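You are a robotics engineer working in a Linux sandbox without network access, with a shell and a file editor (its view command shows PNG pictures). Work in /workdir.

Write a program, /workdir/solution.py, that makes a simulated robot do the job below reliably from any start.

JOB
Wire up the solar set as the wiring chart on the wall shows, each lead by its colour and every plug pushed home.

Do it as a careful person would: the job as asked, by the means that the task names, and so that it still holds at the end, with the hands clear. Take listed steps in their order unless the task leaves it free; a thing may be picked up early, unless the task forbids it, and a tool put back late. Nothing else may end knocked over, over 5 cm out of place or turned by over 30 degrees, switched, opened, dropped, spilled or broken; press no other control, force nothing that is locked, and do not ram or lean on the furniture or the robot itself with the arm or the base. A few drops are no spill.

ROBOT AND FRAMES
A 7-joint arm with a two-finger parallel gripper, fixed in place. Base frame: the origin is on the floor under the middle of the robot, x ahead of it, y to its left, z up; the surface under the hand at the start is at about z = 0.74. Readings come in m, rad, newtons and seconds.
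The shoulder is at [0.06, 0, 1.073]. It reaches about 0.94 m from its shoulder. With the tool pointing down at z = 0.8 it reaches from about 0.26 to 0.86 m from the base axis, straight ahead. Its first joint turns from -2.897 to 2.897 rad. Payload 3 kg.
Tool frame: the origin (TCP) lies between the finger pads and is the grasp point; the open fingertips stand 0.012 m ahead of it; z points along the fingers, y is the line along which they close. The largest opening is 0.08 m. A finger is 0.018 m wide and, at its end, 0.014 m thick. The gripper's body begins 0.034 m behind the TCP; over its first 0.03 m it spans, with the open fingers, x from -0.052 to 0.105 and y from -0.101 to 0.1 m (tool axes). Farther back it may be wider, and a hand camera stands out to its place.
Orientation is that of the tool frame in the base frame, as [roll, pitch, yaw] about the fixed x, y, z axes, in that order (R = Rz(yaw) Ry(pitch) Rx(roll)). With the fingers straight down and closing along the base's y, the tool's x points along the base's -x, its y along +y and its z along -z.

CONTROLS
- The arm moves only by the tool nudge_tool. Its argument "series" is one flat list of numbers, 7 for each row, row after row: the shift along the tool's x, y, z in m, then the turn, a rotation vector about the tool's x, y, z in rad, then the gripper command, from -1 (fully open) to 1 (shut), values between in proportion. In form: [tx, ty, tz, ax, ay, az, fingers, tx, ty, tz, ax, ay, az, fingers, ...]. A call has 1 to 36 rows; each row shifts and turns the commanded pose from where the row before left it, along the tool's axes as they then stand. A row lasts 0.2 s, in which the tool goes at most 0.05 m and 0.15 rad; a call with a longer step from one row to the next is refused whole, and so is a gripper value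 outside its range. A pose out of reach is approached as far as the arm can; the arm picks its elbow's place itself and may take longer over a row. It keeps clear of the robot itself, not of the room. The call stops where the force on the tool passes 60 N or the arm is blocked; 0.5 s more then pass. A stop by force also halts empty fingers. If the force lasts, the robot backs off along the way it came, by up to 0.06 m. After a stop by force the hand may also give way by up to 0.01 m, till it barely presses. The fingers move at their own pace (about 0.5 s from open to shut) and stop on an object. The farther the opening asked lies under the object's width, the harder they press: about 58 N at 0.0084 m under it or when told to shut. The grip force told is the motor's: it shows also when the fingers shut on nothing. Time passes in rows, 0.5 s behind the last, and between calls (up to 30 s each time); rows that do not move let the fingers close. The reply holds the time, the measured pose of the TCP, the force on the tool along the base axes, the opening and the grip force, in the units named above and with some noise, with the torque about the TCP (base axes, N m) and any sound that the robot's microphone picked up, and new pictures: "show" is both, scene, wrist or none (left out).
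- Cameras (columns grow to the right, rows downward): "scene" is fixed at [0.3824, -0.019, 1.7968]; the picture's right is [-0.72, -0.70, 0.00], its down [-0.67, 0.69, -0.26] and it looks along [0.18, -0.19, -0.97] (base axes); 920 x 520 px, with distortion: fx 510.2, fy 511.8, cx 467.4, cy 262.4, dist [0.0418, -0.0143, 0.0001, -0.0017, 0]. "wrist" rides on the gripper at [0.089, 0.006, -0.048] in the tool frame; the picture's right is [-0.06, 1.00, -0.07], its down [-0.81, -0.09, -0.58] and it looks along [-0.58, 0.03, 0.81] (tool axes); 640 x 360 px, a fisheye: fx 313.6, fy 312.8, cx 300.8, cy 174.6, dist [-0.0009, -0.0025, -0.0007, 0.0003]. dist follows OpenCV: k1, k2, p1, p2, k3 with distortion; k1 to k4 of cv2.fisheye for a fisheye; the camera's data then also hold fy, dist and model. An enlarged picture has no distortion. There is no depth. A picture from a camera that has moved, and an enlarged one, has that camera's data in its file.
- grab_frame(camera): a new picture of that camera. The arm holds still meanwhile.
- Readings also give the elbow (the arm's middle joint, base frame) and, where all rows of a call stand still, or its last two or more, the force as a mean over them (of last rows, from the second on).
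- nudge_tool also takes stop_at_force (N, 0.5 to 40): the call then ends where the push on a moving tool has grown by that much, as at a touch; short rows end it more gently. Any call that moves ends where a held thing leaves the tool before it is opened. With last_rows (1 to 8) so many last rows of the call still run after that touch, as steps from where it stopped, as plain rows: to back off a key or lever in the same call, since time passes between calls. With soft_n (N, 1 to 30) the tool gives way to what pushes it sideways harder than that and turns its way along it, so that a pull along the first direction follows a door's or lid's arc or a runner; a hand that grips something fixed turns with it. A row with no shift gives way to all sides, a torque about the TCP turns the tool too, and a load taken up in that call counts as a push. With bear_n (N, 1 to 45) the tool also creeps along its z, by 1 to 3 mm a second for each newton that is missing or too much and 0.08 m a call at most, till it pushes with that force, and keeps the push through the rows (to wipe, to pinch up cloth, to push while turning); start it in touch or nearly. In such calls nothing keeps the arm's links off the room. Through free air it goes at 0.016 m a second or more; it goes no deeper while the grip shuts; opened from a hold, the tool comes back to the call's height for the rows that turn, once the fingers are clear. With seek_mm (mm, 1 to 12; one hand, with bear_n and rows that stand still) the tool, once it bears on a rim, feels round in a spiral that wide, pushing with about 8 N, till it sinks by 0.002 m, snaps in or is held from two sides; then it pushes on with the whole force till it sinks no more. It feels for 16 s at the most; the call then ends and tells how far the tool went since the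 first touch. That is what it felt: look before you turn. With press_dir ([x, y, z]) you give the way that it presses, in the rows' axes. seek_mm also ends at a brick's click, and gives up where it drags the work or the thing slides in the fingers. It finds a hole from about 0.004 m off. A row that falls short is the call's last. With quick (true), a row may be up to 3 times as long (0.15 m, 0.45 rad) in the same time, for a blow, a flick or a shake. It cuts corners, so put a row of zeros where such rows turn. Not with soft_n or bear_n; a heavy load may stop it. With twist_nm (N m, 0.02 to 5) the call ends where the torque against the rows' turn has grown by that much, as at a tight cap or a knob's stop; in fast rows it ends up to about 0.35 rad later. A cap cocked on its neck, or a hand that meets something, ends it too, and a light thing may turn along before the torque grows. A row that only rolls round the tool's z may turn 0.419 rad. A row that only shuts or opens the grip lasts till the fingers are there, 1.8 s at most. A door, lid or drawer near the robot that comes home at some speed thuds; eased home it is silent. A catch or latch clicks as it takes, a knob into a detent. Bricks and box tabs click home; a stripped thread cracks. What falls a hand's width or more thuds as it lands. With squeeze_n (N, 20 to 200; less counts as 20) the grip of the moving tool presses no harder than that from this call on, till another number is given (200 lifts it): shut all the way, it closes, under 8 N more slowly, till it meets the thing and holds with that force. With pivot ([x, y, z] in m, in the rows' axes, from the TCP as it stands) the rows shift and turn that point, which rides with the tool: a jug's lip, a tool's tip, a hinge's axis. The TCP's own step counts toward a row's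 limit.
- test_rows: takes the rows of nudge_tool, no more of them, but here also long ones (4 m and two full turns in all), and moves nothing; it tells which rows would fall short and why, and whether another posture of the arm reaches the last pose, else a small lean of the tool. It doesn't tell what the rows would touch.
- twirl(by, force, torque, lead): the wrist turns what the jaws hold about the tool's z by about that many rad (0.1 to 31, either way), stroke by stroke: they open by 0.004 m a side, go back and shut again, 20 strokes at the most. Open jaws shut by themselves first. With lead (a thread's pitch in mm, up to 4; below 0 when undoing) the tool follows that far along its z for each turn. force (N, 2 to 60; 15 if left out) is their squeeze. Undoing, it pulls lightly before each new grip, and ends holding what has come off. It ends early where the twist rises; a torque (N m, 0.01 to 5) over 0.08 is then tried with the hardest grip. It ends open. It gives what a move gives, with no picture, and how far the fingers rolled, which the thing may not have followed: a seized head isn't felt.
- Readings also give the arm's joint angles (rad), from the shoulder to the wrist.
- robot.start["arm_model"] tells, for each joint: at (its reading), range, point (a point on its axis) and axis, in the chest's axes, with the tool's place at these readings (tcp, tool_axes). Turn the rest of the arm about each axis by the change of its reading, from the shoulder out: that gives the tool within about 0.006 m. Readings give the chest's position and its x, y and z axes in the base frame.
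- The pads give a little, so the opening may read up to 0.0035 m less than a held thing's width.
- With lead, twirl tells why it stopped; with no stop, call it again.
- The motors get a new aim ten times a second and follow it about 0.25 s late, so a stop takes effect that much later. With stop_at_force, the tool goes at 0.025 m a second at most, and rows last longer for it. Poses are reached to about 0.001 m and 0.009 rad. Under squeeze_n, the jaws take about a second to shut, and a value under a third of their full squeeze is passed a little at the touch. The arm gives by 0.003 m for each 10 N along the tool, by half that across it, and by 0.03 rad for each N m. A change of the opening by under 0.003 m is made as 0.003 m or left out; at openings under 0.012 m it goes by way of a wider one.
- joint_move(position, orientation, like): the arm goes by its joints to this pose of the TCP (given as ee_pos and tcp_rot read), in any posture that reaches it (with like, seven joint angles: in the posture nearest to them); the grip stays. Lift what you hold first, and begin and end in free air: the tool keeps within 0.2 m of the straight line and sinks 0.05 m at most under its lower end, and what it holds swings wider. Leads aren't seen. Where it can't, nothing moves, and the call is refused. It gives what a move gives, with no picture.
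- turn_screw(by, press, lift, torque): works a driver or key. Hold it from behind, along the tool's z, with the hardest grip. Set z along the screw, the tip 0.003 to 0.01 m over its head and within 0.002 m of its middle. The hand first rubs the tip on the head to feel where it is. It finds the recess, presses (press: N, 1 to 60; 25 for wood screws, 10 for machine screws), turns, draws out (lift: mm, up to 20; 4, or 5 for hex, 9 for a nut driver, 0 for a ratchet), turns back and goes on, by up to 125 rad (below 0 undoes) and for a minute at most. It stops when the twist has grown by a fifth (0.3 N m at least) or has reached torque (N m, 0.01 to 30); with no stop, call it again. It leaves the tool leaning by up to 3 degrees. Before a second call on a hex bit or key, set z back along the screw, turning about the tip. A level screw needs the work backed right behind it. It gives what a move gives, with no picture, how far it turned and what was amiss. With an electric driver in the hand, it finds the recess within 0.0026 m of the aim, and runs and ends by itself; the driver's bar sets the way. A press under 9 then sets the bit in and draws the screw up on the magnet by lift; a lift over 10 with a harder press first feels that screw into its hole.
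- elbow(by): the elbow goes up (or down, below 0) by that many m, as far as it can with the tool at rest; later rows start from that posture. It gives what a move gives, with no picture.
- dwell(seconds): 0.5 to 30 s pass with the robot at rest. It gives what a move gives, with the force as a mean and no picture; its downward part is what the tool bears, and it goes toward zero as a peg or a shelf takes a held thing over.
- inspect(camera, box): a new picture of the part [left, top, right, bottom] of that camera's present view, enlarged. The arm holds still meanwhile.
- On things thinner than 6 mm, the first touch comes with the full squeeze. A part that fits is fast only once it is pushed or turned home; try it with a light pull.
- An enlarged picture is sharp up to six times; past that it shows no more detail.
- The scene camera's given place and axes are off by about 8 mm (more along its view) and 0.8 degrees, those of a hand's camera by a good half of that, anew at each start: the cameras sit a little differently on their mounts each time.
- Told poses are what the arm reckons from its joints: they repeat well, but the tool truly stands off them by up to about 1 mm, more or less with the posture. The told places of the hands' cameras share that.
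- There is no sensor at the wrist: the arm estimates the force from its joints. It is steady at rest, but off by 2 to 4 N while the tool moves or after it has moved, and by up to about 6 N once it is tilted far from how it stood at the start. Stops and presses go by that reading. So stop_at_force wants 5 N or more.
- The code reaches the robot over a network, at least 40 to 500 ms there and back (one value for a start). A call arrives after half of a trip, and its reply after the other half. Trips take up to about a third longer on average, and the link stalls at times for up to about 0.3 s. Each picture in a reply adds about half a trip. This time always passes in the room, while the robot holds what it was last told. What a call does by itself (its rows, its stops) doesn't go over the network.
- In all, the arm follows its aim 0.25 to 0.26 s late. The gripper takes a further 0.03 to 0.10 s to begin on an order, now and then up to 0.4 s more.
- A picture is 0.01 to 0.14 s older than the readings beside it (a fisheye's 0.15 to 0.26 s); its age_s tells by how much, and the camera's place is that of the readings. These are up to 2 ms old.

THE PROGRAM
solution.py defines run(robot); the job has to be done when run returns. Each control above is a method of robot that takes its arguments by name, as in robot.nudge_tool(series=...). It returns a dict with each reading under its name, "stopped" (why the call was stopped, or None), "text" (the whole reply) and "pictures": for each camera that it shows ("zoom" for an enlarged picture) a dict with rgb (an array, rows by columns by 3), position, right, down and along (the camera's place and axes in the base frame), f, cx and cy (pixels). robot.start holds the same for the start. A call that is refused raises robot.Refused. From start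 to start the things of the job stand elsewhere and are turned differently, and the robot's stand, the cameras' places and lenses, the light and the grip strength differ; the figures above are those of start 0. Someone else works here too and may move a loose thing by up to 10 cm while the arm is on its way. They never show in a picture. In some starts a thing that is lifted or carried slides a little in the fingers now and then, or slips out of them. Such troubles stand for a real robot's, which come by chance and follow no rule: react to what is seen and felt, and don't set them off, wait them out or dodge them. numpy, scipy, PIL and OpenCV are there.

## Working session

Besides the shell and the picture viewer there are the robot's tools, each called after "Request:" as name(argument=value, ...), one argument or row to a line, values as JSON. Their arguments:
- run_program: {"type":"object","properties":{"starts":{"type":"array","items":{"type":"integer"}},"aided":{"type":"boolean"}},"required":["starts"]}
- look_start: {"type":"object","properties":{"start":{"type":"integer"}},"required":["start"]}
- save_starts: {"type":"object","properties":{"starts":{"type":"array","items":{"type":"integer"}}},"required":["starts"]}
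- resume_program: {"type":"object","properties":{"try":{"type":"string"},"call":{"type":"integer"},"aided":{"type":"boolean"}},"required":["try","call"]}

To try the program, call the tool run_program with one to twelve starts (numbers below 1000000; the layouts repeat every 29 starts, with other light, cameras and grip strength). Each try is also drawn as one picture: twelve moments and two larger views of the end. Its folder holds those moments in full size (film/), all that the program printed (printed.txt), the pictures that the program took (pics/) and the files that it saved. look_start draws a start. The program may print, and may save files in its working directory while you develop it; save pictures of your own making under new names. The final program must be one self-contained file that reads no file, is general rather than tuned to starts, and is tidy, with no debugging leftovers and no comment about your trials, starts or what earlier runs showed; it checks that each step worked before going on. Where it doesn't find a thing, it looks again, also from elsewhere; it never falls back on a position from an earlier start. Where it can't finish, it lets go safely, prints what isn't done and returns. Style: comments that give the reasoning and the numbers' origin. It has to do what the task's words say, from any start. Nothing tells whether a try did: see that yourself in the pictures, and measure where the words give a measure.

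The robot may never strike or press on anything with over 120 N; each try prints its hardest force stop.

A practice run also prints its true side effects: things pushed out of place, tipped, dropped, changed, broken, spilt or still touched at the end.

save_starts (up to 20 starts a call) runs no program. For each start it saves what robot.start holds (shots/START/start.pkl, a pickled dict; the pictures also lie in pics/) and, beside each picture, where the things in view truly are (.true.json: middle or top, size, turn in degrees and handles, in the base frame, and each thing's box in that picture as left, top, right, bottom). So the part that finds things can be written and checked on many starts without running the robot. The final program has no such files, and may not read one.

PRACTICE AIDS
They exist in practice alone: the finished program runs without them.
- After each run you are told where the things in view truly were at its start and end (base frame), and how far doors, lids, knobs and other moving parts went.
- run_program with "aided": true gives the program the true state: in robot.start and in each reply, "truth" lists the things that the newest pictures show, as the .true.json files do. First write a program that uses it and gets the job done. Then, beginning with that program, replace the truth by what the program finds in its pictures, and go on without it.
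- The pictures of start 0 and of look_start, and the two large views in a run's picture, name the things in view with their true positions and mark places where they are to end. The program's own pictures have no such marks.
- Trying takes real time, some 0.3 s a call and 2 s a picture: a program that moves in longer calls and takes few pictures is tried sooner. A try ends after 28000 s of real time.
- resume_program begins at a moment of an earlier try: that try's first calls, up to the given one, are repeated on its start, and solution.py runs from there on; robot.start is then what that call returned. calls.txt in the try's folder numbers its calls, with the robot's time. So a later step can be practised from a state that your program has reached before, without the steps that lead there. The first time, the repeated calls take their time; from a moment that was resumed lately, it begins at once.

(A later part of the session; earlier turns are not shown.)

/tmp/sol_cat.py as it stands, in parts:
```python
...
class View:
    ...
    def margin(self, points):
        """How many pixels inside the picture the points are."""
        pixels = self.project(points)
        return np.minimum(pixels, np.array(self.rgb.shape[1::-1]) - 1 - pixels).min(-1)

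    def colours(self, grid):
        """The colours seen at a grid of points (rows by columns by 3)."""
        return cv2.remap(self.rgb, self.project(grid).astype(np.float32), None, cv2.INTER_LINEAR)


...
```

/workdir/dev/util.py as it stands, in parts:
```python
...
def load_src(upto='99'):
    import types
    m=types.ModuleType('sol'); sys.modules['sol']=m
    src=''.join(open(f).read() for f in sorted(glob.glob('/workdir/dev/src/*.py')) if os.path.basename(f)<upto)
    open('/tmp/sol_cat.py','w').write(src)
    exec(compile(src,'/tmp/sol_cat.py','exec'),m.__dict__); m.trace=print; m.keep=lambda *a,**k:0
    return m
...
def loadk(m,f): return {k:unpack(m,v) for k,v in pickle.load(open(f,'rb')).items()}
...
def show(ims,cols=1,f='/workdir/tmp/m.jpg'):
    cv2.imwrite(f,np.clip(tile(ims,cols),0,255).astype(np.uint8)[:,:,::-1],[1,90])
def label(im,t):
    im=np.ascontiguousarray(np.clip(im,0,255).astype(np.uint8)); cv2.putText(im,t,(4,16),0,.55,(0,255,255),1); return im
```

```bash
cd /workdir/runs; d=$(ls -d 0*_start0 | tail -1); grep -v "^move" $d/trace.txt; cd ../dev; python3 - <<EOF
from util import *
m=load_src()
show([cv2.resize(loadk(m,f)['view'].rgb[::-1,::-1],(260,260)) for f in sorted(glob.glob('../runs/$d/k*held.pkl'))],5)
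EOF
```

```text
grip [-0.0007  0.0006 -0.0003] 0.0116
--- 0 0 (0, 0, 0) pre [-8.5 -0.1  0.2]
False [7.8 0.2 0.2] [ 0.3  0.5 -0.4] snap 0.0116
  pull [7.8 0.2 0.2] [ 3.3  1.1 -0.5] 
  pull [7.8 0.2 0.2] [ 5.  -0.6 -1.3] 
  pull [7.8 0.2 0.1] [ 6.8  0.1 -1.1] 
  pull [5.9 0.3 0.2] [ 6.1 -0.2 -1.9] 
  pull [5.9 0.3 0.2] [ 6.5 -0.4 -2.2] 
  pull [4.5 0.4 0.1] [ 7.8 -1.  -2. ] 
  pull [2.  0.1 0.2] [ 4.5  1.3 -0.9] 
  pull [0.2 0.4 0.1] [ 2.6  2.2 -1.1] pop
  pull [-0.5  0.1  0.2] [ 2.5  2.5 -1.5] 
  pull [-2.3 -0.3  0.1] [ 2.9 -0.7 -1.5] 
  pull [-3.3  0.1 -0. ] [ 1.4 -0.3 -0.6] 
  pull [-3.4 -0.1 -0.1] [ 1.5 -0.4 -0.6] 
out 
--- 0.0015 0 (0, 0, 0) pre [-7.7  1.7 -0.4]
False [7.9 0.6 0.1] [-0.2  0.2  0. ] snap 0.0116
out pop
--- 0 -0.002 (0, 0, 0) pre [-7.6  0.4 -2.1]
False [ 7.9  0.3 -1.2] [-3.2  1.3 -0.6] snap 0.0116
out pop
--- -0.003 0 (0, 0, 0) pre [-7.6 -2.4 -0.6]
False [ 7.9  0.  -1. ] [-0.4  1.3 -0.3] snap 0.0116
out pop
--- 0 0.004 (0, 0, 0) pre [-8.  -2.4  4.9]
False [-1.1 -2.6  4.5] [-1.3 -0.7 -1.3]  0.0116
out 
--- 0 0 (0, -6, 0) pre [-7.9  0.8  0.2]
False [ 3.  -0.  -0.1] [0.8 0.8 0.4]  0.0116
out 
--- 0 0 (0, -12, 0) pre [-8.5  0.2  0.1]
False [ 1.4  0.1 -0.3] [-1.5  0.7 -0.4]  0.0116
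out 
--- 0 0 (-15, 0, 0) pre [-7.5  0.6 -0.2]
False [8.8 0.5 0.6] [-1.4  0.7 -0.8] snap 0.0116
out pop
--- 0.003 -0.003 (0, 0, 0) pre [-8.2  3.  -4.2]
False [-0.7  3.  -4.6] [-0.4 -2.8 -0.2]  0.0116
[8.7 0.3 0.4] ['time_s: 100.3', 'contact_force: [-1.3, 0.0, -1.4]', 'mean force: [-8.02, -0.74, 0.93]', 'torque: [0.06, 0.0, -0.02]', 'opening: 0.0116', 'grip_force: 57.7', 'the tool went since the first touch: [0.0096, -0.0014, 0.0047]', 'heard: snap', 'stopped in row 2: it sank and bears again, or is held from two sides; the commanded pose is now the measured one']
out pop
```

View /workdir/tmp/m.jpg

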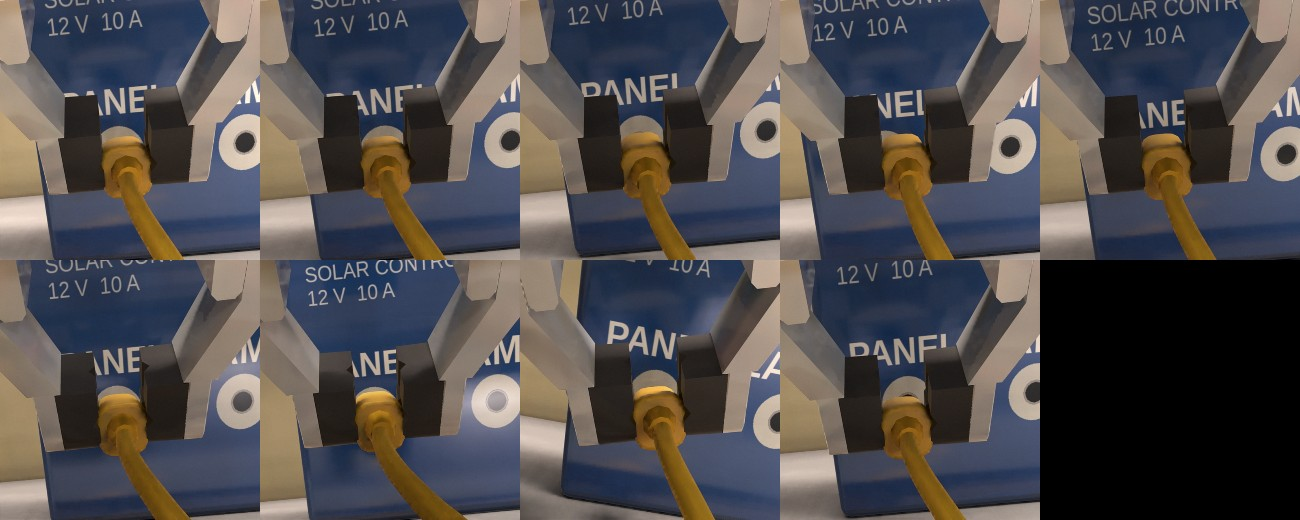

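```bash
cd /workdir/dev && ls -la . src && cat src/10_base.py src/15_dev.py src/20_hand.py
```

```text
.:
total 68
drwxr-xr-x 3 agent agent 4096 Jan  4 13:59 .
drwxr-xr-x 8 agent agent 4096 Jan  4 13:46 ..
-rw-r--r-- 1 agent agent 1589 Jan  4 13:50 ba0.py
-rw-r--r-- 1 agent agent 2134 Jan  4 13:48 bench.pkl
-rw-r--r-- 1 agent agent 2252 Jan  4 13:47 coarse.py
-rw-r--r-- 1 agent agent 1182 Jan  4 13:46 ex1.py
-rw-r--r-- 1 agent agent 2702 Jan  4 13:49 ex2.py
-rw-r--r-- 1 agent agent 2717 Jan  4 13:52 ex3.py
-rw-r--r-- 1 agent agent 1589 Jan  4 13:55 ex4.py
-rw-r--r-- 1 agent agent 2166 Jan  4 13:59 ex5.py
-rw-r--r-- 1 agent agent 6135 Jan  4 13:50 lib0.py
-rw-r--r-- 1 agent agent  743 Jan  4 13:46 mont.py
drwxr-xr-x 2 agent agent 4096 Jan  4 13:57 src
-rw-r--r-- 1 agent agent 1618 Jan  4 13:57 util.py
-rw-r--r-- 1 agent agent  368 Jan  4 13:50 x_survey.npy
-rw-r--r-- 1 agent agent  368 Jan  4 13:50 x_surveyz.npy

src:
total 36
drwxr-xr-x 2 agent agent 4096 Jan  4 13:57 .
drwxr-xr-x 3 agent agent 4096 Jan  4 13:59 ..
-rw-r--r-- 1 agent agent 5109 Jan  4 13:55 10_base.py
-rw-r--r-- 1 agent agent  700 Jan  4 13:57 15_dev.py
-rw-r--r-- 1 agent agent 5578 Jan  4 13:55 20_hand.py
-rw-r--r-- 1 agent agent 7943 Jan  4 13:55 30_bench.py
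import itertools
from dataclasses import dataclass

import cv2
import numpy as np
from scipy import ndimage
from scipy.optimize import least_squares, linear_sum_assignment, minimize
from scipy.spatial import cKDTree
from scipy.spatial.transform import Rotation

AHEAD, LEFT, UP = np.eye(3)
DEG = np.pi / 180


# ---------------------------------------------------------------- geometry

def unit(v):
    return v / np.linalg.norm(v, axis=-1, keepdims=True)


def wrap(angle):
    return (angle + np.pi) % (2 * np.pi) - np.pi


def turn(vector):
    """The matrix of a rotation vector."""
    return cv2.Rodrigues(np.array(vector, float))[0]


def turn_vector(matrix):
    return Rotation.from_matrix(matrix).as_rotvec()


def level(heading):
    """The level unit vector of a heading."""
    return np.array([np.cos(heading), np.sin(heading), 0.0])


def attitude(heading, tilt, roll=0.0):
    """Tool axes with the camera at the rear: the fingers point down, swung by
    tilt towards the heading and then rolled about it."""
    return turn(heading * UP) @ turn(roll * AHEAD) @ turn(-tilt * LEFT) @ np.diag([-1.0, 1.0, -1.0])


class View:
    """A picture, with its camera's lens, place and axes (right, down, along)."""

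    def __init__(self, picture):
        self.rgb = np.asarray(picture["rgb"], np.float32)
        self.place = np.array(picture["position"], float)
        u, _, vt = np.linalg.svd(np.array([picture[k] for k in ("right", "down", "along")], float).T)
        self.axes = u @ vt
        self.focal = np.array([picture["f"], picture.get("fy", picture["f"])], float)
        self.centre = np.array([picture["cx"], picture["cy"]], float)
        self.dist = picture.get("dist")
        self.fisheye = picture.get("model") == "fisheye"

    def project(self, points):
        x, y, z = np.moveaxis((points - self.place) @ self.axes, -1, 0)
        if self.fisheye:
            radius = np.hypot(x, y) + 1e-12
            angle = np.arctan2(radius, z)
            gain = angle * np.polyval([*self.dist[::-1], 1], angle ** 2) / radius
            a, b = x * gain, y * gain
        else:
            z = np.maximum(z, 1e-3)
            a, b = x / z, y / z
            if self.dist is not None:
                k1, k2, p1, p2, k3 = self.dist
                r2 = np.minimum(a * a + b * b, 2.5)  # the polynomial folds back outside the picture
                gain = np.polyval([k3, k2, k1, 1], r2)
                a, b = (a * gain + 2 * p1 * a * b + p2 * (r2 + 2 * a * a),
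                        b * gain + 2 * p2 * a * b + p1 * (r2 + 2 * b * b))
        return np.stack([a, b], -1) * self.focal + self.centre

    def margin(self, points):
        """How many pixels inside the picture the points are."""
        pixels = self.project(points)
        return np.minimum(pixels, np.array(self.rgb.shape[1::-1]) - 1 - pixels).min(-1)

    def colours(self, grid):
        """The colours seen at a grid of points (rows by columns by 3)."""
        return cv2.remap(self.rgb, self.project(grid).astype(np.float32), None, cv2.INTER_LINEAR)


class Kinematics:
    """The arm's own model, in the base frame."""

    def __init__(self, start):
        model = start["arm_model"]
        chest, axes = np.array(start["chest position"]), np.array(start["chest axes"])
        self.rest = np.array(model["at"])
        self.low, self.high = np.array(model["range"]).T
        self.points = np.array(model["point"]) @ axes + chest
        self.joint_axes = unit(np.array(model["axis"]) @ axes)
        self.tcp = np.array(model["tcp"]) @ axes + chest
        self.tool = (np.array(model["tool_axes"]) @ axes).T

    def forward(self, joints):
        rotation, shift = np.eye(3), np.zeros(3)
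        points, axes = np.empty((7, 3)), np.empty((7, 3))
        for i, angle in enumerate(joints - self.rest):
            points[i], axes[i] = rotation @ self.points[i] + shift, rotation @ self.joint_axes[i]
            rotation = rotation @ turn(angle * self.joint_axes[i])
            shift = points[i] - rotation @ self.points[i]
        return rotation @ self.tcp + shift, rotation @ self.tool, points, axes

    def solve(self, place, axes, swing=0.0):
        """Joint angles for a pose, or None. The search sets out with the elbow
        up (swing 0), out to the right (1) or out to the left (-1)."""
        bearing = np.arctan2(*(place - self.points[0])[1::-1])
        twist = wrap(bearing - np.arctan2(-axes[0, 1], axes[1, 1]))
        joints = np.array([bearing - 0.7 * swing, 0.7, 0.7 * swing, 1.9, -0.9 * swing, 0.7, twist + 0.7 * swing])
        for _ in range(80):
            tcp, tool, points, joint_axes = self.forward(joints)
            error = np.r_[place - tcp, 0.3 * turn_vector(axes @ tool.T)]
            if np.linalg.norm(error) < 5e-4:
                return joints
            jacobian = np.r_[np.cross(joint_axes, tcp - points).T, 0.3 * joint_axes.T]
            step = jacobian.T @ np.linalg.solve(jacobian @ jacobian.T + 5e-4 * np.eye(6), error)
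            joints = np.clip(joints + step * min(1, 0.3 / abs(step).max()), self.low + 0.1, self.high - 0.1)
        return None
import pickle, copy, time  #DEV
np.set_printoptions(precision=4, suppress=True, linewidth=200)  #DEV
_kept = [0]  #DEV
def trace(*a): print(*a, file=open("trace.txt", "a"))  #DEV
def _pack(v):  #DEV
    if isinstance(v, View):  #DEV
        d = dict(v.__dict__); d["rgb"] = cv2.imencode(".png", v.rgb.astype(np.uint8))[1]; return ("View", d)  #DEV
    if isinstance(v, list): return [_pack(x) for x in v]  #DEV
    if hasattr(v, "__dataclass_fields__"): return (type(v).__name__, dict(v.__dict__))  #DEV
    return v  #DEV
def keep(tag, **k):  #DEV
    _kept[0] += 1  #DEV
    pickle.dump({a: _pack(b) for a, b in k.items()}, open(f"k{_kept[0]:03d}_{tag}.pkl", "wb"))  #DEV
    return _kept[0]  #DEV


# ---------------------------------------------------------------- the robot

class Setback(Exception):
    """A step did not work out; the caller makes the hand safe and looks again."""


class Hand:
    """Moves and looks. All poses are in the bench frame, once that is set."""

    def __init__(self, robot):
        self.robot = robot
        self.kinematics = Kinematics(robot.start)
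        self.origin, self.frame = np.zeros(3), np.eye(3)
        self.mount_error = np.zeros(6)  # shift and turn of the wrist camera, in tool axes
        self.gap = 0.08  # the opening asked of the fingers
        self.reading = robot.start
        self.heard = ""
        self.aim = self.place, self.axes
        self.lens = View(robot.start["pictures"]["wrist"])
        self.lens.place = (self.lens.place - self.place) @ self.axes
        self.lens.axes = self.axes.T @ self.lens.axes

    @property
    def place(self):
        return (np.array(self.reading["ee_pos"]) - self.origin) @ self.frame

    @property
    def axes(self):
        return self.frame.T @ Rotation.from_euler("xyz", self.reading["tcp_rot"]).as_matrix()

    @property
    def force(self):
        return np.array(self.reading.get("mean force", self.reading["contact_force"])) @ self.frame

    @property
    def opening(self):
        return self.reading["opening"]

    def shift_frame(self, origin, heading):
        """Goes over to the frame that has this origin and heading in the present one."""
        spin = turn(heading * UP)
        self.origin, self.frame = self.origin + self.frame @ origin, self.frame @ spin
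        self.aim = (self.aim[0] - origin) @ spin, spin.T @ self.aim[1]

    def posture(self, place, axes, swing=0.0):
        return self.kinematics.solve(self.origin + self.frame @ place, self.frame @ axes, swing)

    def reaches(self, place, axes):
        return any(self.posture(place, axes, swing) is not None for swing in (0, 1, -1))

    def rows(self, poses, speed):
        """Rows of 0.2 s that lead from the commanded pose straight through the poses."""
        place, axes = self.aim
        fingers = 1 - self.gap / 0.04
        rows = []
        for goal, goal_axes in poses:
            shift, spin = goal - place, turn_vector(axes.T @ goal_axes)
            count = max(1, int(np.ceil(max(np.linalg.norm(shift) / (0.2 * speed), np.linalg.norm(spin) / 0.12))))
            for _ in range(count):
                rows.append([float(v) for v in (*(shift @ axes / count), *(spin / count), fingers)])
                axes = axes @ turn(spin / count)
            place = goal
        return rows

    def move(self, *poses, speed=0.2, **options):
        """Goes through the poses (place, axes). False if the arm stopped or fell short."""
        rows = self.rows(poses, speed)
        for first in range(0, len(rows), 36):
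            self.reading = self.robot.nudge_tool(series=sum(rows[first:first + 36], []), **options)
            self.heard += str(self.reading.get("heard", ""))
            if self.reading["stopped"] or "out of reach" in self.reading["text"]:
                trace("move:", self.reading["stopped"], [x for x in self.reading["text"].split("\n") if "reach" in x], self.reading["joint angles"])  #DEV
                self.aim = self.place, self.axes
                return False
        self.aim = poses[-1]
        return True

    def go(self, *poses, **options):
        """A move that has to arrive."""
        if not self.move(*poses, **options):
            raise Setback(self.reading["stopped"] or "a pose is out of reach")

    def nudge(self, shift, **options):
        return self.move((self.aim[0] + shift, self.aim[1]), **options)

    def rest(self):
        """Stands still, which lets the arm settle and gives the force as a mean."""
        self.move(self.aim, self.aim)

    def set_gap(self, gap):
        self.gap = gap
        self.rest()

    def swing_to(self, place, axes, swing=0.0):
        """Goes by the joints into a fresh posture, which unwinds the wrist. Free air only."""
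        like = self.posture(place, axes, swing)
        if like is None:
            return False
        try:
            self.reading = self.robot.joint_move(
                position=(self.origin + self.frame @ place).tolist(),
                orientation=Rotation.from_matrix(self.frame @ axes).as_euler("xyz").tolist(), like=like.tolist())
        except self.robot.Refused:
            trace("joint_move refused")  #DEV
            return False
        self.aim = self.place, self.axes
        return not self.reading["stopped"]

    def view(self, picture, on_wrist=True):
        view = View(picture)
        view.place, view.axes = (view.place - self.origin) @ self.frame, self.frame.T @ view.axes
        if on_wrist:
            view.place = view.place + self.axes @ self.mount_error[:3]
            view.axes = turn(self.axes @ self.mount_error[3:]) @ view.axes
        return view

    def look(self, camera="wrist"):
        return self.view(self.robot.grab_frame(camera=camera)["pictures"][camera], camera == "wrist")

    def zoom(self, points):
        """An enlarged wrist picture that takes in the points, as far as the camera sees them."""
        size = np.array(self.lens.rgb.shape[1::-1])
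        pixels = self.lens.project((points - self.place) @ self.axes - self.mount_error[:3])
        low = np.clip(pixels.min(0), 0, size - 40)
        high = np.clip(pixels.max(0), low + 40, size)
        reply = self.robot.inspect(camera="wrist", box=[int(v) for v in (*low, *high)])
        return self.view(reply["pictures"]["zoom"])
```

```bash
cd /workdir/dev && cat src/30_bench.py ex4.py util.py
```

```text
# ---------------------------------------------------------------- the bench

# The set at its nominal size, measured in calibrated wrist pictures. Its eight sockets stand in
# one line; from the left: panel, lamp, the controller's PANEL, LAMP, FAN and BATTERY, fan, battery.
SOCKET_PITCH = 0.044
SOCKET_Y = np.array([0.33, 0.175, *(SOCKET_PITCH * np.array([1.5, 0.5, -0.5, -1.5])), -0.175, -0.33])
SOCKET_HEIGHT = 0.04
RING_RADIUS = 0.0091  # the white ring round each socket


def spot_bench(view, height):
    """Finds the controller's blue top with the battery's red top beside it in a scene picture.
    Gives a score (2 is a perfect match), the bench frame's origin and its heading."""
    step = 0.005
    x, y = np.meshgrid(np.arange(-1.1, 1.2, step), np.arange(-1.15, 1.15, step))
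    tops = view.colours(np.dstack([x, y, np.full_like(x, height + 0.1)]))  # both are 0.1 m tall
    hue, saturation, value = cv2.split(cv2.cvtColor(tops / 255, cv2.COLOR_RGB2HSV))
    blue = np.float32((hue > 185) & (hue < 260) & (saturation > 0.3) & (value > 0.15))
    red = np.float32(((hue > 315) | (hue < 30)) & (saturation > 0.58) & (value > 0.2))
    dx, dy = np.meshgrid(*[np.arange(-26, 27) * step] * 2)
    best = -np.inf, None, None
    for heading in np.arange(-180, 180, 3) * DEG:
        ahead, left = level(heading), level(heading + np.pi / 2)
        deep, wide = dx * ahead[0] + dy * ahead[1], dx * left[0] + dy * left[1]

        def match(mask, width, depth):
            outside = np.maximum(abs(wide) - width / 2, abs(deep) - depth / 2)
            top = outside < 0
            border = (outside > 0.01) & (outside < 0.035) & (deep > -depth / 2)  # the front may show
            return cv2.filter2D(mask, -1, np.float32(top / top.sum() - border / border.sum()))

        offset = SOCKET_Y[-1] * left / step
        score = match(blue, 0.18, 0.055) + ndimage.shift(match(red, 0.15, 0.065), -offset[1::-1], order=0)
        at = np.unravel_index(score.argmax(), score.shape)
        if score[at] > best[0]:
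            best = score[at], np.array([x[at], y[at], height]) - 0.028 * ahead, heading
    return best


def find_rings(view):
    """Where the sight lines to the sockets' rings cross the plane x = 0. Drawn on that plane
    a ring is a true circle, however the camera stands."""
    step, half = 0.001, 13
    y, z = np.meshgrid(np.arange(-0.46, 0.46, step), np.arange(-0.03, 0.11, step))
    grid = np.dstack([0 * y, y, z])
    whiteness = view.colours(grid).min(2)
    distance = np.hypot(*np.meshgrid(*[np.arange(-half, half + 1) * step] * 2))
    radii = RING_RADIUS * np.array([0.78, 0.88, 1.0, 1.12, 1.25])
    scores = np.array([cv2.matchTemplate(
        whiteness, cv2.GaussianBlur(np.float32((distance > 0.38 * r) & (distance < r)), (0, 0), 0.7),
        cv2.TM_CCOEFF_NORMED) for r in radii])
    best = scores.max(0)
    angles = np.linspace(0, 2 * np.pi, 48, endpoint=False)
    spokes = np.c_[0 * angles, np.cos(angles), np.sin(angles)]
    harmonics = np.c_[np.ones(48), spokes[:, 1:], np.cos(2 * angles), np.sin(2 * angles)]
    rings = []
    for i, j in np.argwhere((best > 0.65) & (best == ndimage.maximum_filter(best, 15))):
        centre, radius = grid[i + half, j + half], radii[scores[:, i, j].argmax()]
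        for _ in range(3):
            along = np.linspace(0.7, 1.25, 45) * radius
            fall = -np.gradient(view.colours(centre + spokes[:, None] * along[:, None]).mean(2), axis=1)
            weight = np.maximum(fall - 0.5 * fall.max(1, keepdims=True), 0) + 1e-9
            rim = weight @ along / weight.sum(1)
            fit = np.linalg.lstsq(harmonics, rim, rcond=None)[0]
            radius, centre = fit[0], centre + [0, fit[1], fit[2]]
        # Letters and half-hidden rings are not this round; very slanting views are not exact.
        if np.std(harmonics @ fit - rim) < 0.0003 and unit(centre - view.place)[0] > 0.5:
            rings.append(centre)
    return np.array(rings).reshape(-1, 3)


def name_rings(view, rings):
    """Tells which socket each ring belongs to: {socket number: ring}. A rough bench frame shifts,
    stretches and tapers the row of rings, so the likeliest such change is searched for."""
    if len(rings) < 4:
        return {}
    rings = rings[abs(rings[:, 2] - np.median(rings[:, 2])) < 0.025]
    aside = rings[:, 1] - view.place[1]
    changes = np.array(list(itertools.product(
        np.arange(-0.06, 0.061, 0.004), np.arange(-0.2, 0.21, 0.02), np.arange(-0.3, 0.31, 0.1))))
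    moved = rings[:, 1] + changes @ np.array([aside ** 0, aside, aside ** 2])
    miss = abs(moved[:, :, None] - SOCKET_Y)
    cost = (np.minimum(miss.min(2) / 0.012, 1) ** 2).sum(1) + ((changes / [0.08, 0.4, 0.8]) ** 2).sum(1)
    named = {int(row.argmin()): ring for row, ring in zip(miss[cost.argmin()], rings) if row.min() < 0.012}
    return named if len(named) >= 4 else {}


def adjust(sightings):
    """Solves for the sockets' places and the camera's mounting error together.
    Gives both, and by how much each sight line misses its socket."""
    numbers, places, lines, tools = (np.array(column) for column in zip(*sightings))
    nominal = np.c_[0 * SOCKET_Y, SOCKET_Y, np.full(8, SOCKET_HEIGHT)].ravel()

    def misses(x):
        to_socket = x[6:].reshape(8, 3)[numbers] - places - tools @ x[:3]
        return np.cross(to_socket, Rotation.from_rotvec(tools @ x[3:6]).apply(lines))

    def residuals(x):
        # Each term is scaled by its spread: a sight line, the mount's shift and turn, the rough frame.
        return np.r_[misses(x).ravel() / 0.0003, x[:3] / 0.008, x[3:6] / 0.008, (x[6:] - nominal) / 0.1]

    x = least_squares(residuals, np.r_[np.zeros(6), nominal], x_scale=0.001, loss="soft_l1").x
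    return x[6:].reshape(8, 3), x[:6], np.linalg.norm(misses(x), axis=1)


def survey(hand):
    """Sights the sockets with the hand turned in many ways, which also calibrates its camera.
    Puts the bench frame on them, and gives their places and the set's size against the nominal."""
    # x, y, z, heading, tilt, roll; the hand stays 0.06 m short of the devices, twice the rough frame's error.
    stations = [(-0.18, 0, 0.18, 0, 5, 0), (-0.15, 0.1, 0.17, 30, 0, 0), (-0.13, 0.29, 0.14, 0, 5, 0),
                (-0.15, 0.22, 0.15, -30, 5, 0), (-0.15, 0.05, 0.17, 0, 0, 22), (-0.11, 0, 0.09, 0, 14, 0),
                (-0.15, -0.16, 0.15, 35, 10, 0), (-0.15, -0.12, 0.15, -35, 10, 0),
                (-0.15, -0.2, 0.15, 0, 15, -22), (-0.1, -0.28, 0.09, 0, 22, 0)]
    sightings = []
    for aside in (0, 0.03, -0.03):  # a second round from elsewhere if the fingers hid too much
        for x, y, z, *angles in stations:
            if hand.move((np.array([x, y + aside, z]), attitude(*np.array(angles) * DEG)), speed=0.15):
                hand.rest()
                view = hand.look()
                keep("survey", view=view, axes=hand.axes)  #DEV
                sightings += [(number, view.place, unit(ring - view.place), hand.axes)
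                              for number, ring in name_rings(view, find_rings(view)).items()]
        if len(sightings) < 24:
            continue
        sockets, mount_error, misses = adjust(sightings)
        seen = np.bincount([s[0] for s, miss in zip(sightings, misses) if miss < 0.001], minlength=8)
        trace("survey", seen, len(misses), np.sort(misses)[[len(misses) // 2, -1]] * 1000, mount_error * 1000)  #DEV
        if seen.min() >= 2:
            middle = sockets[2:6].mean(0)
            size = np.linalg.norm(sockets[2] - sockets[5]) / (3 * SOCKET_PITCH)
            origin = middle - size * SOCKET_HEIGHT * UP
            heading = -np.arctan(np.polyfit(sockets[:, 1], sockets[:, 0], 1)[0])
            hand.mount_error = mount_error
            hand.shift_frame(origin, heading)
            trace("frame change", origin, heading / DEG, "size", size)  #DEV
            return (sockets - origin) @ turn(heading * UP), size
    raise Setback("the sockets were not found")

def run(robot):
    hand=Hand(robot)
    s,o,h=spot_bench(hand.view(robot.start['pictures']['scene'],False),0.74); trace(s,o,h/DEG)
    hand.shift_frame(o,h)
    p=hand.place; trace('start',p)
    hand.move((np.array([p[0],p[1],max(p[2],0.4)]),hand.axes))
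    OV=(np.array([-0.23,0,0.42]),attitude(0,-15*DEG))
    trace(hand.swing_to(*OV),hand.reading['joint angles'],hand.reading['time_s'])
    S,size=survey(hand); trace((S*1000).round(1).T, hand.origin)
    hand.move(OV); hand.swing_to(*OV); hand.rest(); trace(hand.reading['joint angles'],hand.reading['time_s'])
    V=[hand.zoom(np.array([[x,y+dy,0] for x,dy in((-0.3,0),(0.05,0),(-0.12,0.17),(-0.12,-0.17))])) for y in (0.34,0,-0.34)]
    keep('over',views=V,raw=hand.look(),S=S,size=size,origin=hand.origin,frame=hand.frame)
    hand.move((np.array([-0.2,0,0.42]),attitude(0,30*DEG))); hand.rest(); trace(hand.reading['joint angles'])
    keep('chart',raw=hand.look(),view=hand.zoom(np.array([[0.19,y,z] for y in(-.25,.25) for z in (0.1,0.42)])),scene=hand.look('scene'))
    r=robot.test_rows(series=[0,0,0.05,0,0,0,-1,-0.8,0,0,0,0,0,-1]); trace({k:v for k,v in r.items() if k!='truth'})
    r=robot.test_rows(series=[0,0,0.05,0,0,0,-1]); trace({k:v for k,v in r.items() if k!='truth'})
    hand.gap=0.0
    for y in (-0.21,0.21):
        hand.move((np.array([-0.09,y,0.2]),attitude(0,0)),(np.array([-0.09,y,0.04]),attitude(0,0)))
        hand.move((np.array([-0.09,y,0.005]),attitude(0,0)),speed=0.01,stop_at_force=6); hand.rest(); trace('touch',hand.place,hand.force)
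        hand.move((np.array([-0.09,y,0.2]),attitude(0,0)))
import json,glob,pickle,sys,os
import numpy as np, cv2
np.set_printoptions(precision=4,suppress=True,linewidth=170)
def loadp(f):
    f=f.replace('.png','').replace('.json','')
    p=json.load(open(f+'.json')); p['rgb']=cv2.imread(f+'.png')[:,:,::-1].copy(); return p
def load_src(upto='99'):
    import types
    m=types.ModuleType('sol'); sys.modules['sol']=m
    src=''.join(open(f).read() for f in sorted(glob.glob('/workdir/dev/src/*.py')) if os.path.basename(f)<upto)
    open('/tmp/sol_cat.py','w').write(src)
    exec(compile(src,'/tmp/sol_cat.py','exec'),m.__dict__); m.trace=print; m.keep=lambda *a,**k:0
    return m
def unpack(m,v):
    if isinstance(v,list): return [unpack(m,x) for x in v]
    if isinstance(v,tuple) and len(v)==2 and isinstance(v[0],str) and isinstance(v[1],dict):
        o=object.__new__(getattr(m,v[0])); o.__dict__.update(v[1])
        if v[0]=='View': o.rgb=cv2.imdecode(o.rgb,1).astype(np.float32)
        return o
    return v
def loadk(m,f): return {k:unpack(m,v) for k,v in pickle.load(open(f,'rb')).items()}
def tile(ims,cols):
    h=max(i.shape[0] for i in ims); w=max(i.shape[1] for i in ims)
    ims=[np.pad(i,((0,h-i.shape[0]),(0,w-i.shape[1]),(0,0))) for i in ims]
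    while len(ims)%cols: ims.append(np.zeros_like(ims[0]))
    return np.vstack([np.hstack(ims[i:i+cols]) for i in range(0,len(ims),cols)])
def show(ims,cols=1,f='/workdir/tmp/m.jpg'):
    cv2.imwrite(f,np.clip(tile(ims,cols),0,255).astype(np.uint8)[:,:,::-1],[1,90])
def label(im,t):
    im=np.ascontiguousarray(np.clip(im,0,255).astype(np.uint8)); cv2.putText(im,t,(4,16),0,.55,(0,255,255),1); return im
```

```bash
cd /workdir/dev && cat ex5.py; nproc; free -g; ls ../runs
```

```text
def run(robot):
    hand=Hand(robot)
    hand.shift_frame(np.array([0.6520,-0.151,0.7392]),6.43*DEG)
    c=(np.array([0.582,-0.084,0.746])-hand.origin)@hand.frame; h=(38-6.43)*DEG
    G=c+level(h)*(0.0145-0.026); G[2]=0.016; R=attitude(h,29*DEG)
    hand.gap=0.024
    hand.go((G+UP*0.1,R)); hand.go((G+UP*0.015,R),speed=0.08); hand.move((G,R),speed=0.015,stop_at_force=6)
    hand.set_gap(0); dz=hand.place[2]-0.0065; trace('grip',hand.place-G,hand.opening)
    hand.go((G+UP*0.05,R),speed=0.08)
    S=np.array([0,0.0645,0.039]); R=attitude(0,29*DEG)
    tip=np.array([0.026+0.008,0,-dz])
    def pose(depth,dy=0,dzz=0,rot=(0,0,0)):
        Q=turn(np.array(rot)*DEG); return (S+[depth,dy,dzz]-Q@tip,Q@R)
    for dy,dzz,rot,seek in ((0,0,(0,0,0),0),(.0015,0,(0,0,0),0),(0,-.002,(0,0,0),0),(-.003,0,(0,0,0),0),(0,.004,(0,0,0),0),(0,0,(0,-6,0),0),(0,0,(0,-12,0),0),(0,0,(-15,0,0),0),(0.003,-0.003,(0,0,0),1)):
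        hand.go(pose(-0.008,dy,dzz,rot),speed=0.05); hand.rest(); F0=hand.force; hand.heard=''
        ref=pose(0,0,0,rot)[0]
        trace('---',dy,dzz,rot,'pre',((hand.place-ref)*1000).round(1))
        ok=hand.move(pose(0.014,dy,dzz,rot),speed=0.005,stop_at_force=15)
        trace(ok,((hand.place-ref)*1000).round(1),(hand.force-F0).round(1),hand.heard,hand.opening)
        if seek:
            hand.reading=robot.nudge_tool(series=[0,0,0,0,0,0,1]*2,bear_n=14,seek_mm=6,press_dir=(AHEAD@hand.aim[1]).tolist()); hand.aim=hand.place,hand.axes
            trace(((hand.place-ref)*1000).round(1),[x for x in hand.reading['text'].split('\n') if not x.startswith(('chest','joint','elbow','tcp','ee_'))])
        if 'snap' in hand.heard and dy==0 and dzz==0 and rot==(0,0,0):
            for i in range(12):
                hand.heard=''; hand.nudge(-0.001*AHEAD); trace('  pull',((hand.place-ref)*1000).round(1),(hand.force-F0).round(1),hand.heard)
        hand.heard=''
        hand.move(pose(-0.008,dy,dzz,rot),speed=0.01); trace('out',hand.heard)
        keep('held',view=hand.zoom(hand.place+np.array([[0,.025,.015],[0,-.025,-.035]])))
    hand.go((G+UP*0.05,attitude(h,29*DEG)),(G,attitude(h,29*DEG)),speed=0.05); hand.set_gap(0.03); hand.nudge(UP*0.1)
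2
               total        used        free      shared  buff/cache   available
Mem:               3           0           3           0           0           3
Swap:              0           0           0
002_start1
004_start0
005_start0
006_start0
007_start0
008_start11
008_start15
008_start16
008_start18
008_start25
008_start28
009_start0
```

```bash
cd /workdir/dev && cat > t1.py <<'E'
from util import *
m=load_src()
ims=[]
for s in (11,15,16,18,25,28):
    k=loadk(m,f'../runs/008_start{s}/k011_over.pkl')
    x,y=np.meshgrid(np.arange(0.17,-0.33,-0.0013),np.arange(0.6,-0.6,-0.0013),indexing='ij')
    g=np.dstack([x,y,0*x+0.008])
    c=np.array([v.colours(g) for v in k['views']]); w=np.array([v.margin(g) for v in k['views']])
    im=np.take_along_axis(c,w.argmax(0)[None,...,None],0)[0]
    ims.append(label(im,str(s)))
show(ims,2)
E
python3 t1.py
```

```text
(no output)
```

View /workdir/tmp/m.jpg

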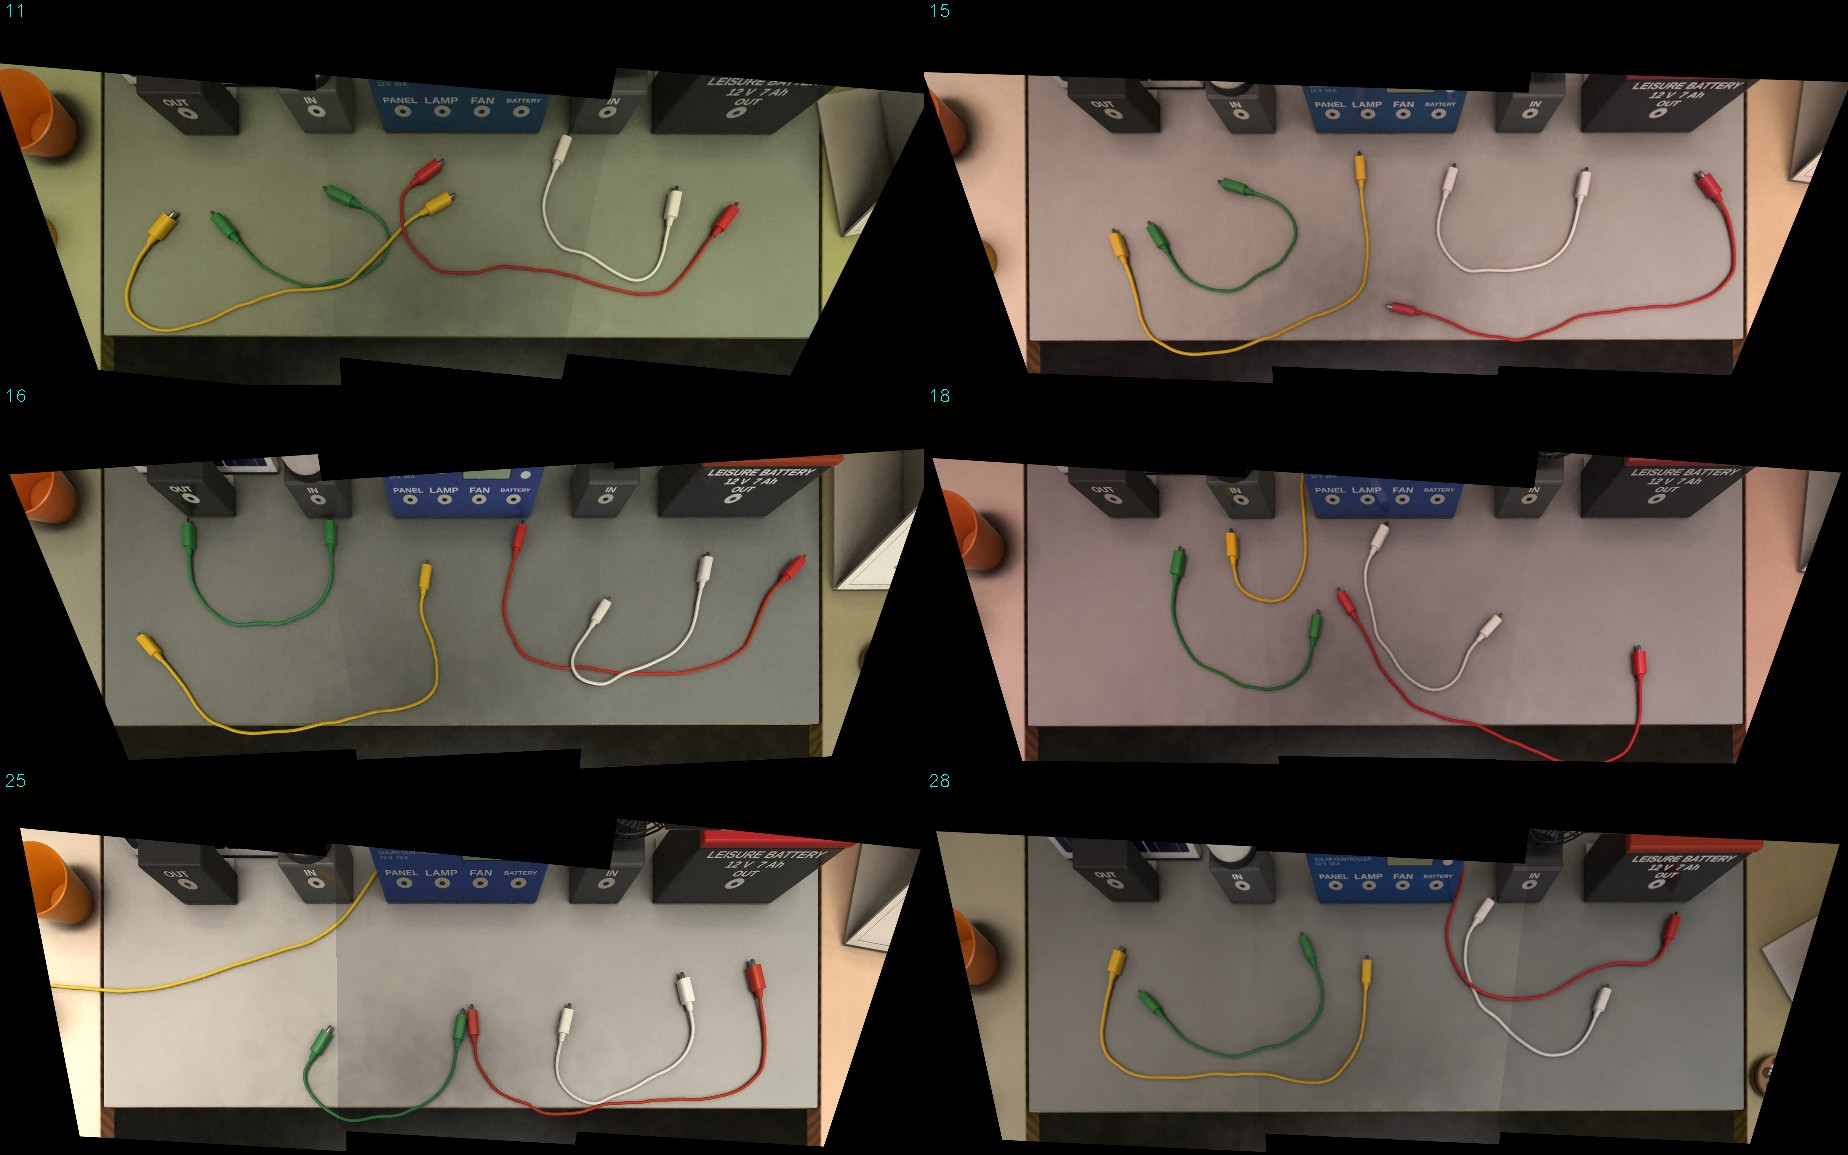

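```bash
cd /workdir/dev && cat > t2.py <<'E'
from util import *
m=load_src()
ims=[]
for s in (11,15,16,18,25,28):
    k=loadk(m,f'../runs/008_start{s}/k012_chart.pkl')
    z,y=np.meshgrid(np.arange(0.46,0.08,-0.001),np.arange(0.3,-0.3,-0.001),indexing='ij')
    g=np.dstack([0*y+0.18,y,z])
    ims.append(label(k['view'].colours(g),str(s)))
show(ims,3)
E
python3 t2.py; ls ../runs/009_start0 ../runs/007_start0 ../runs/007_start0/pics
```

```text
../runs/007_start0:
calls.txt
film
film.png
log.pkl
pics
printed.txt
solution.py

../runs/007_start0/pics:
000_scene.json
000_scene.png
000_wrist.json
000_wrist.png
006_zoom.json
006_zoom.png
008_zoom.json
008_zoom.png
012_wrist.json
012_wrist.png
013_zoom.json
013_zoom.png
051_zoom.json
051_zoom.png
054_wrist.json
054_wrist.png
056_scene.json
056_scene.png
056_wrist.json
056_wrist.png
057_zoom.json
057_zoom.png
063_zoom.json
063_zoom.png
065_zoom.json
065_zoom.png
069_wrist.json
069_wrist.png
070_zoom.json
070_zoom.png
100_zoom.json
100_zoom.png
102_wrist.json
102_wrist.png
104_scene.json
104_scene.png
104_wrist.json
104_wrist.png
105_zoom.json
105_zoom.png

../runs/009_start0:
calls.txt
film
film.png
k001_held.pkl
k002_held.pkl
k003_held.pkl
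k004_held.pkl
k005_held.pkl
k006_held.pkl
k007_held.pkl
k008_held.pkl
k009_held.pkl
pics
printed.txt
solution.py
trace.txt
```

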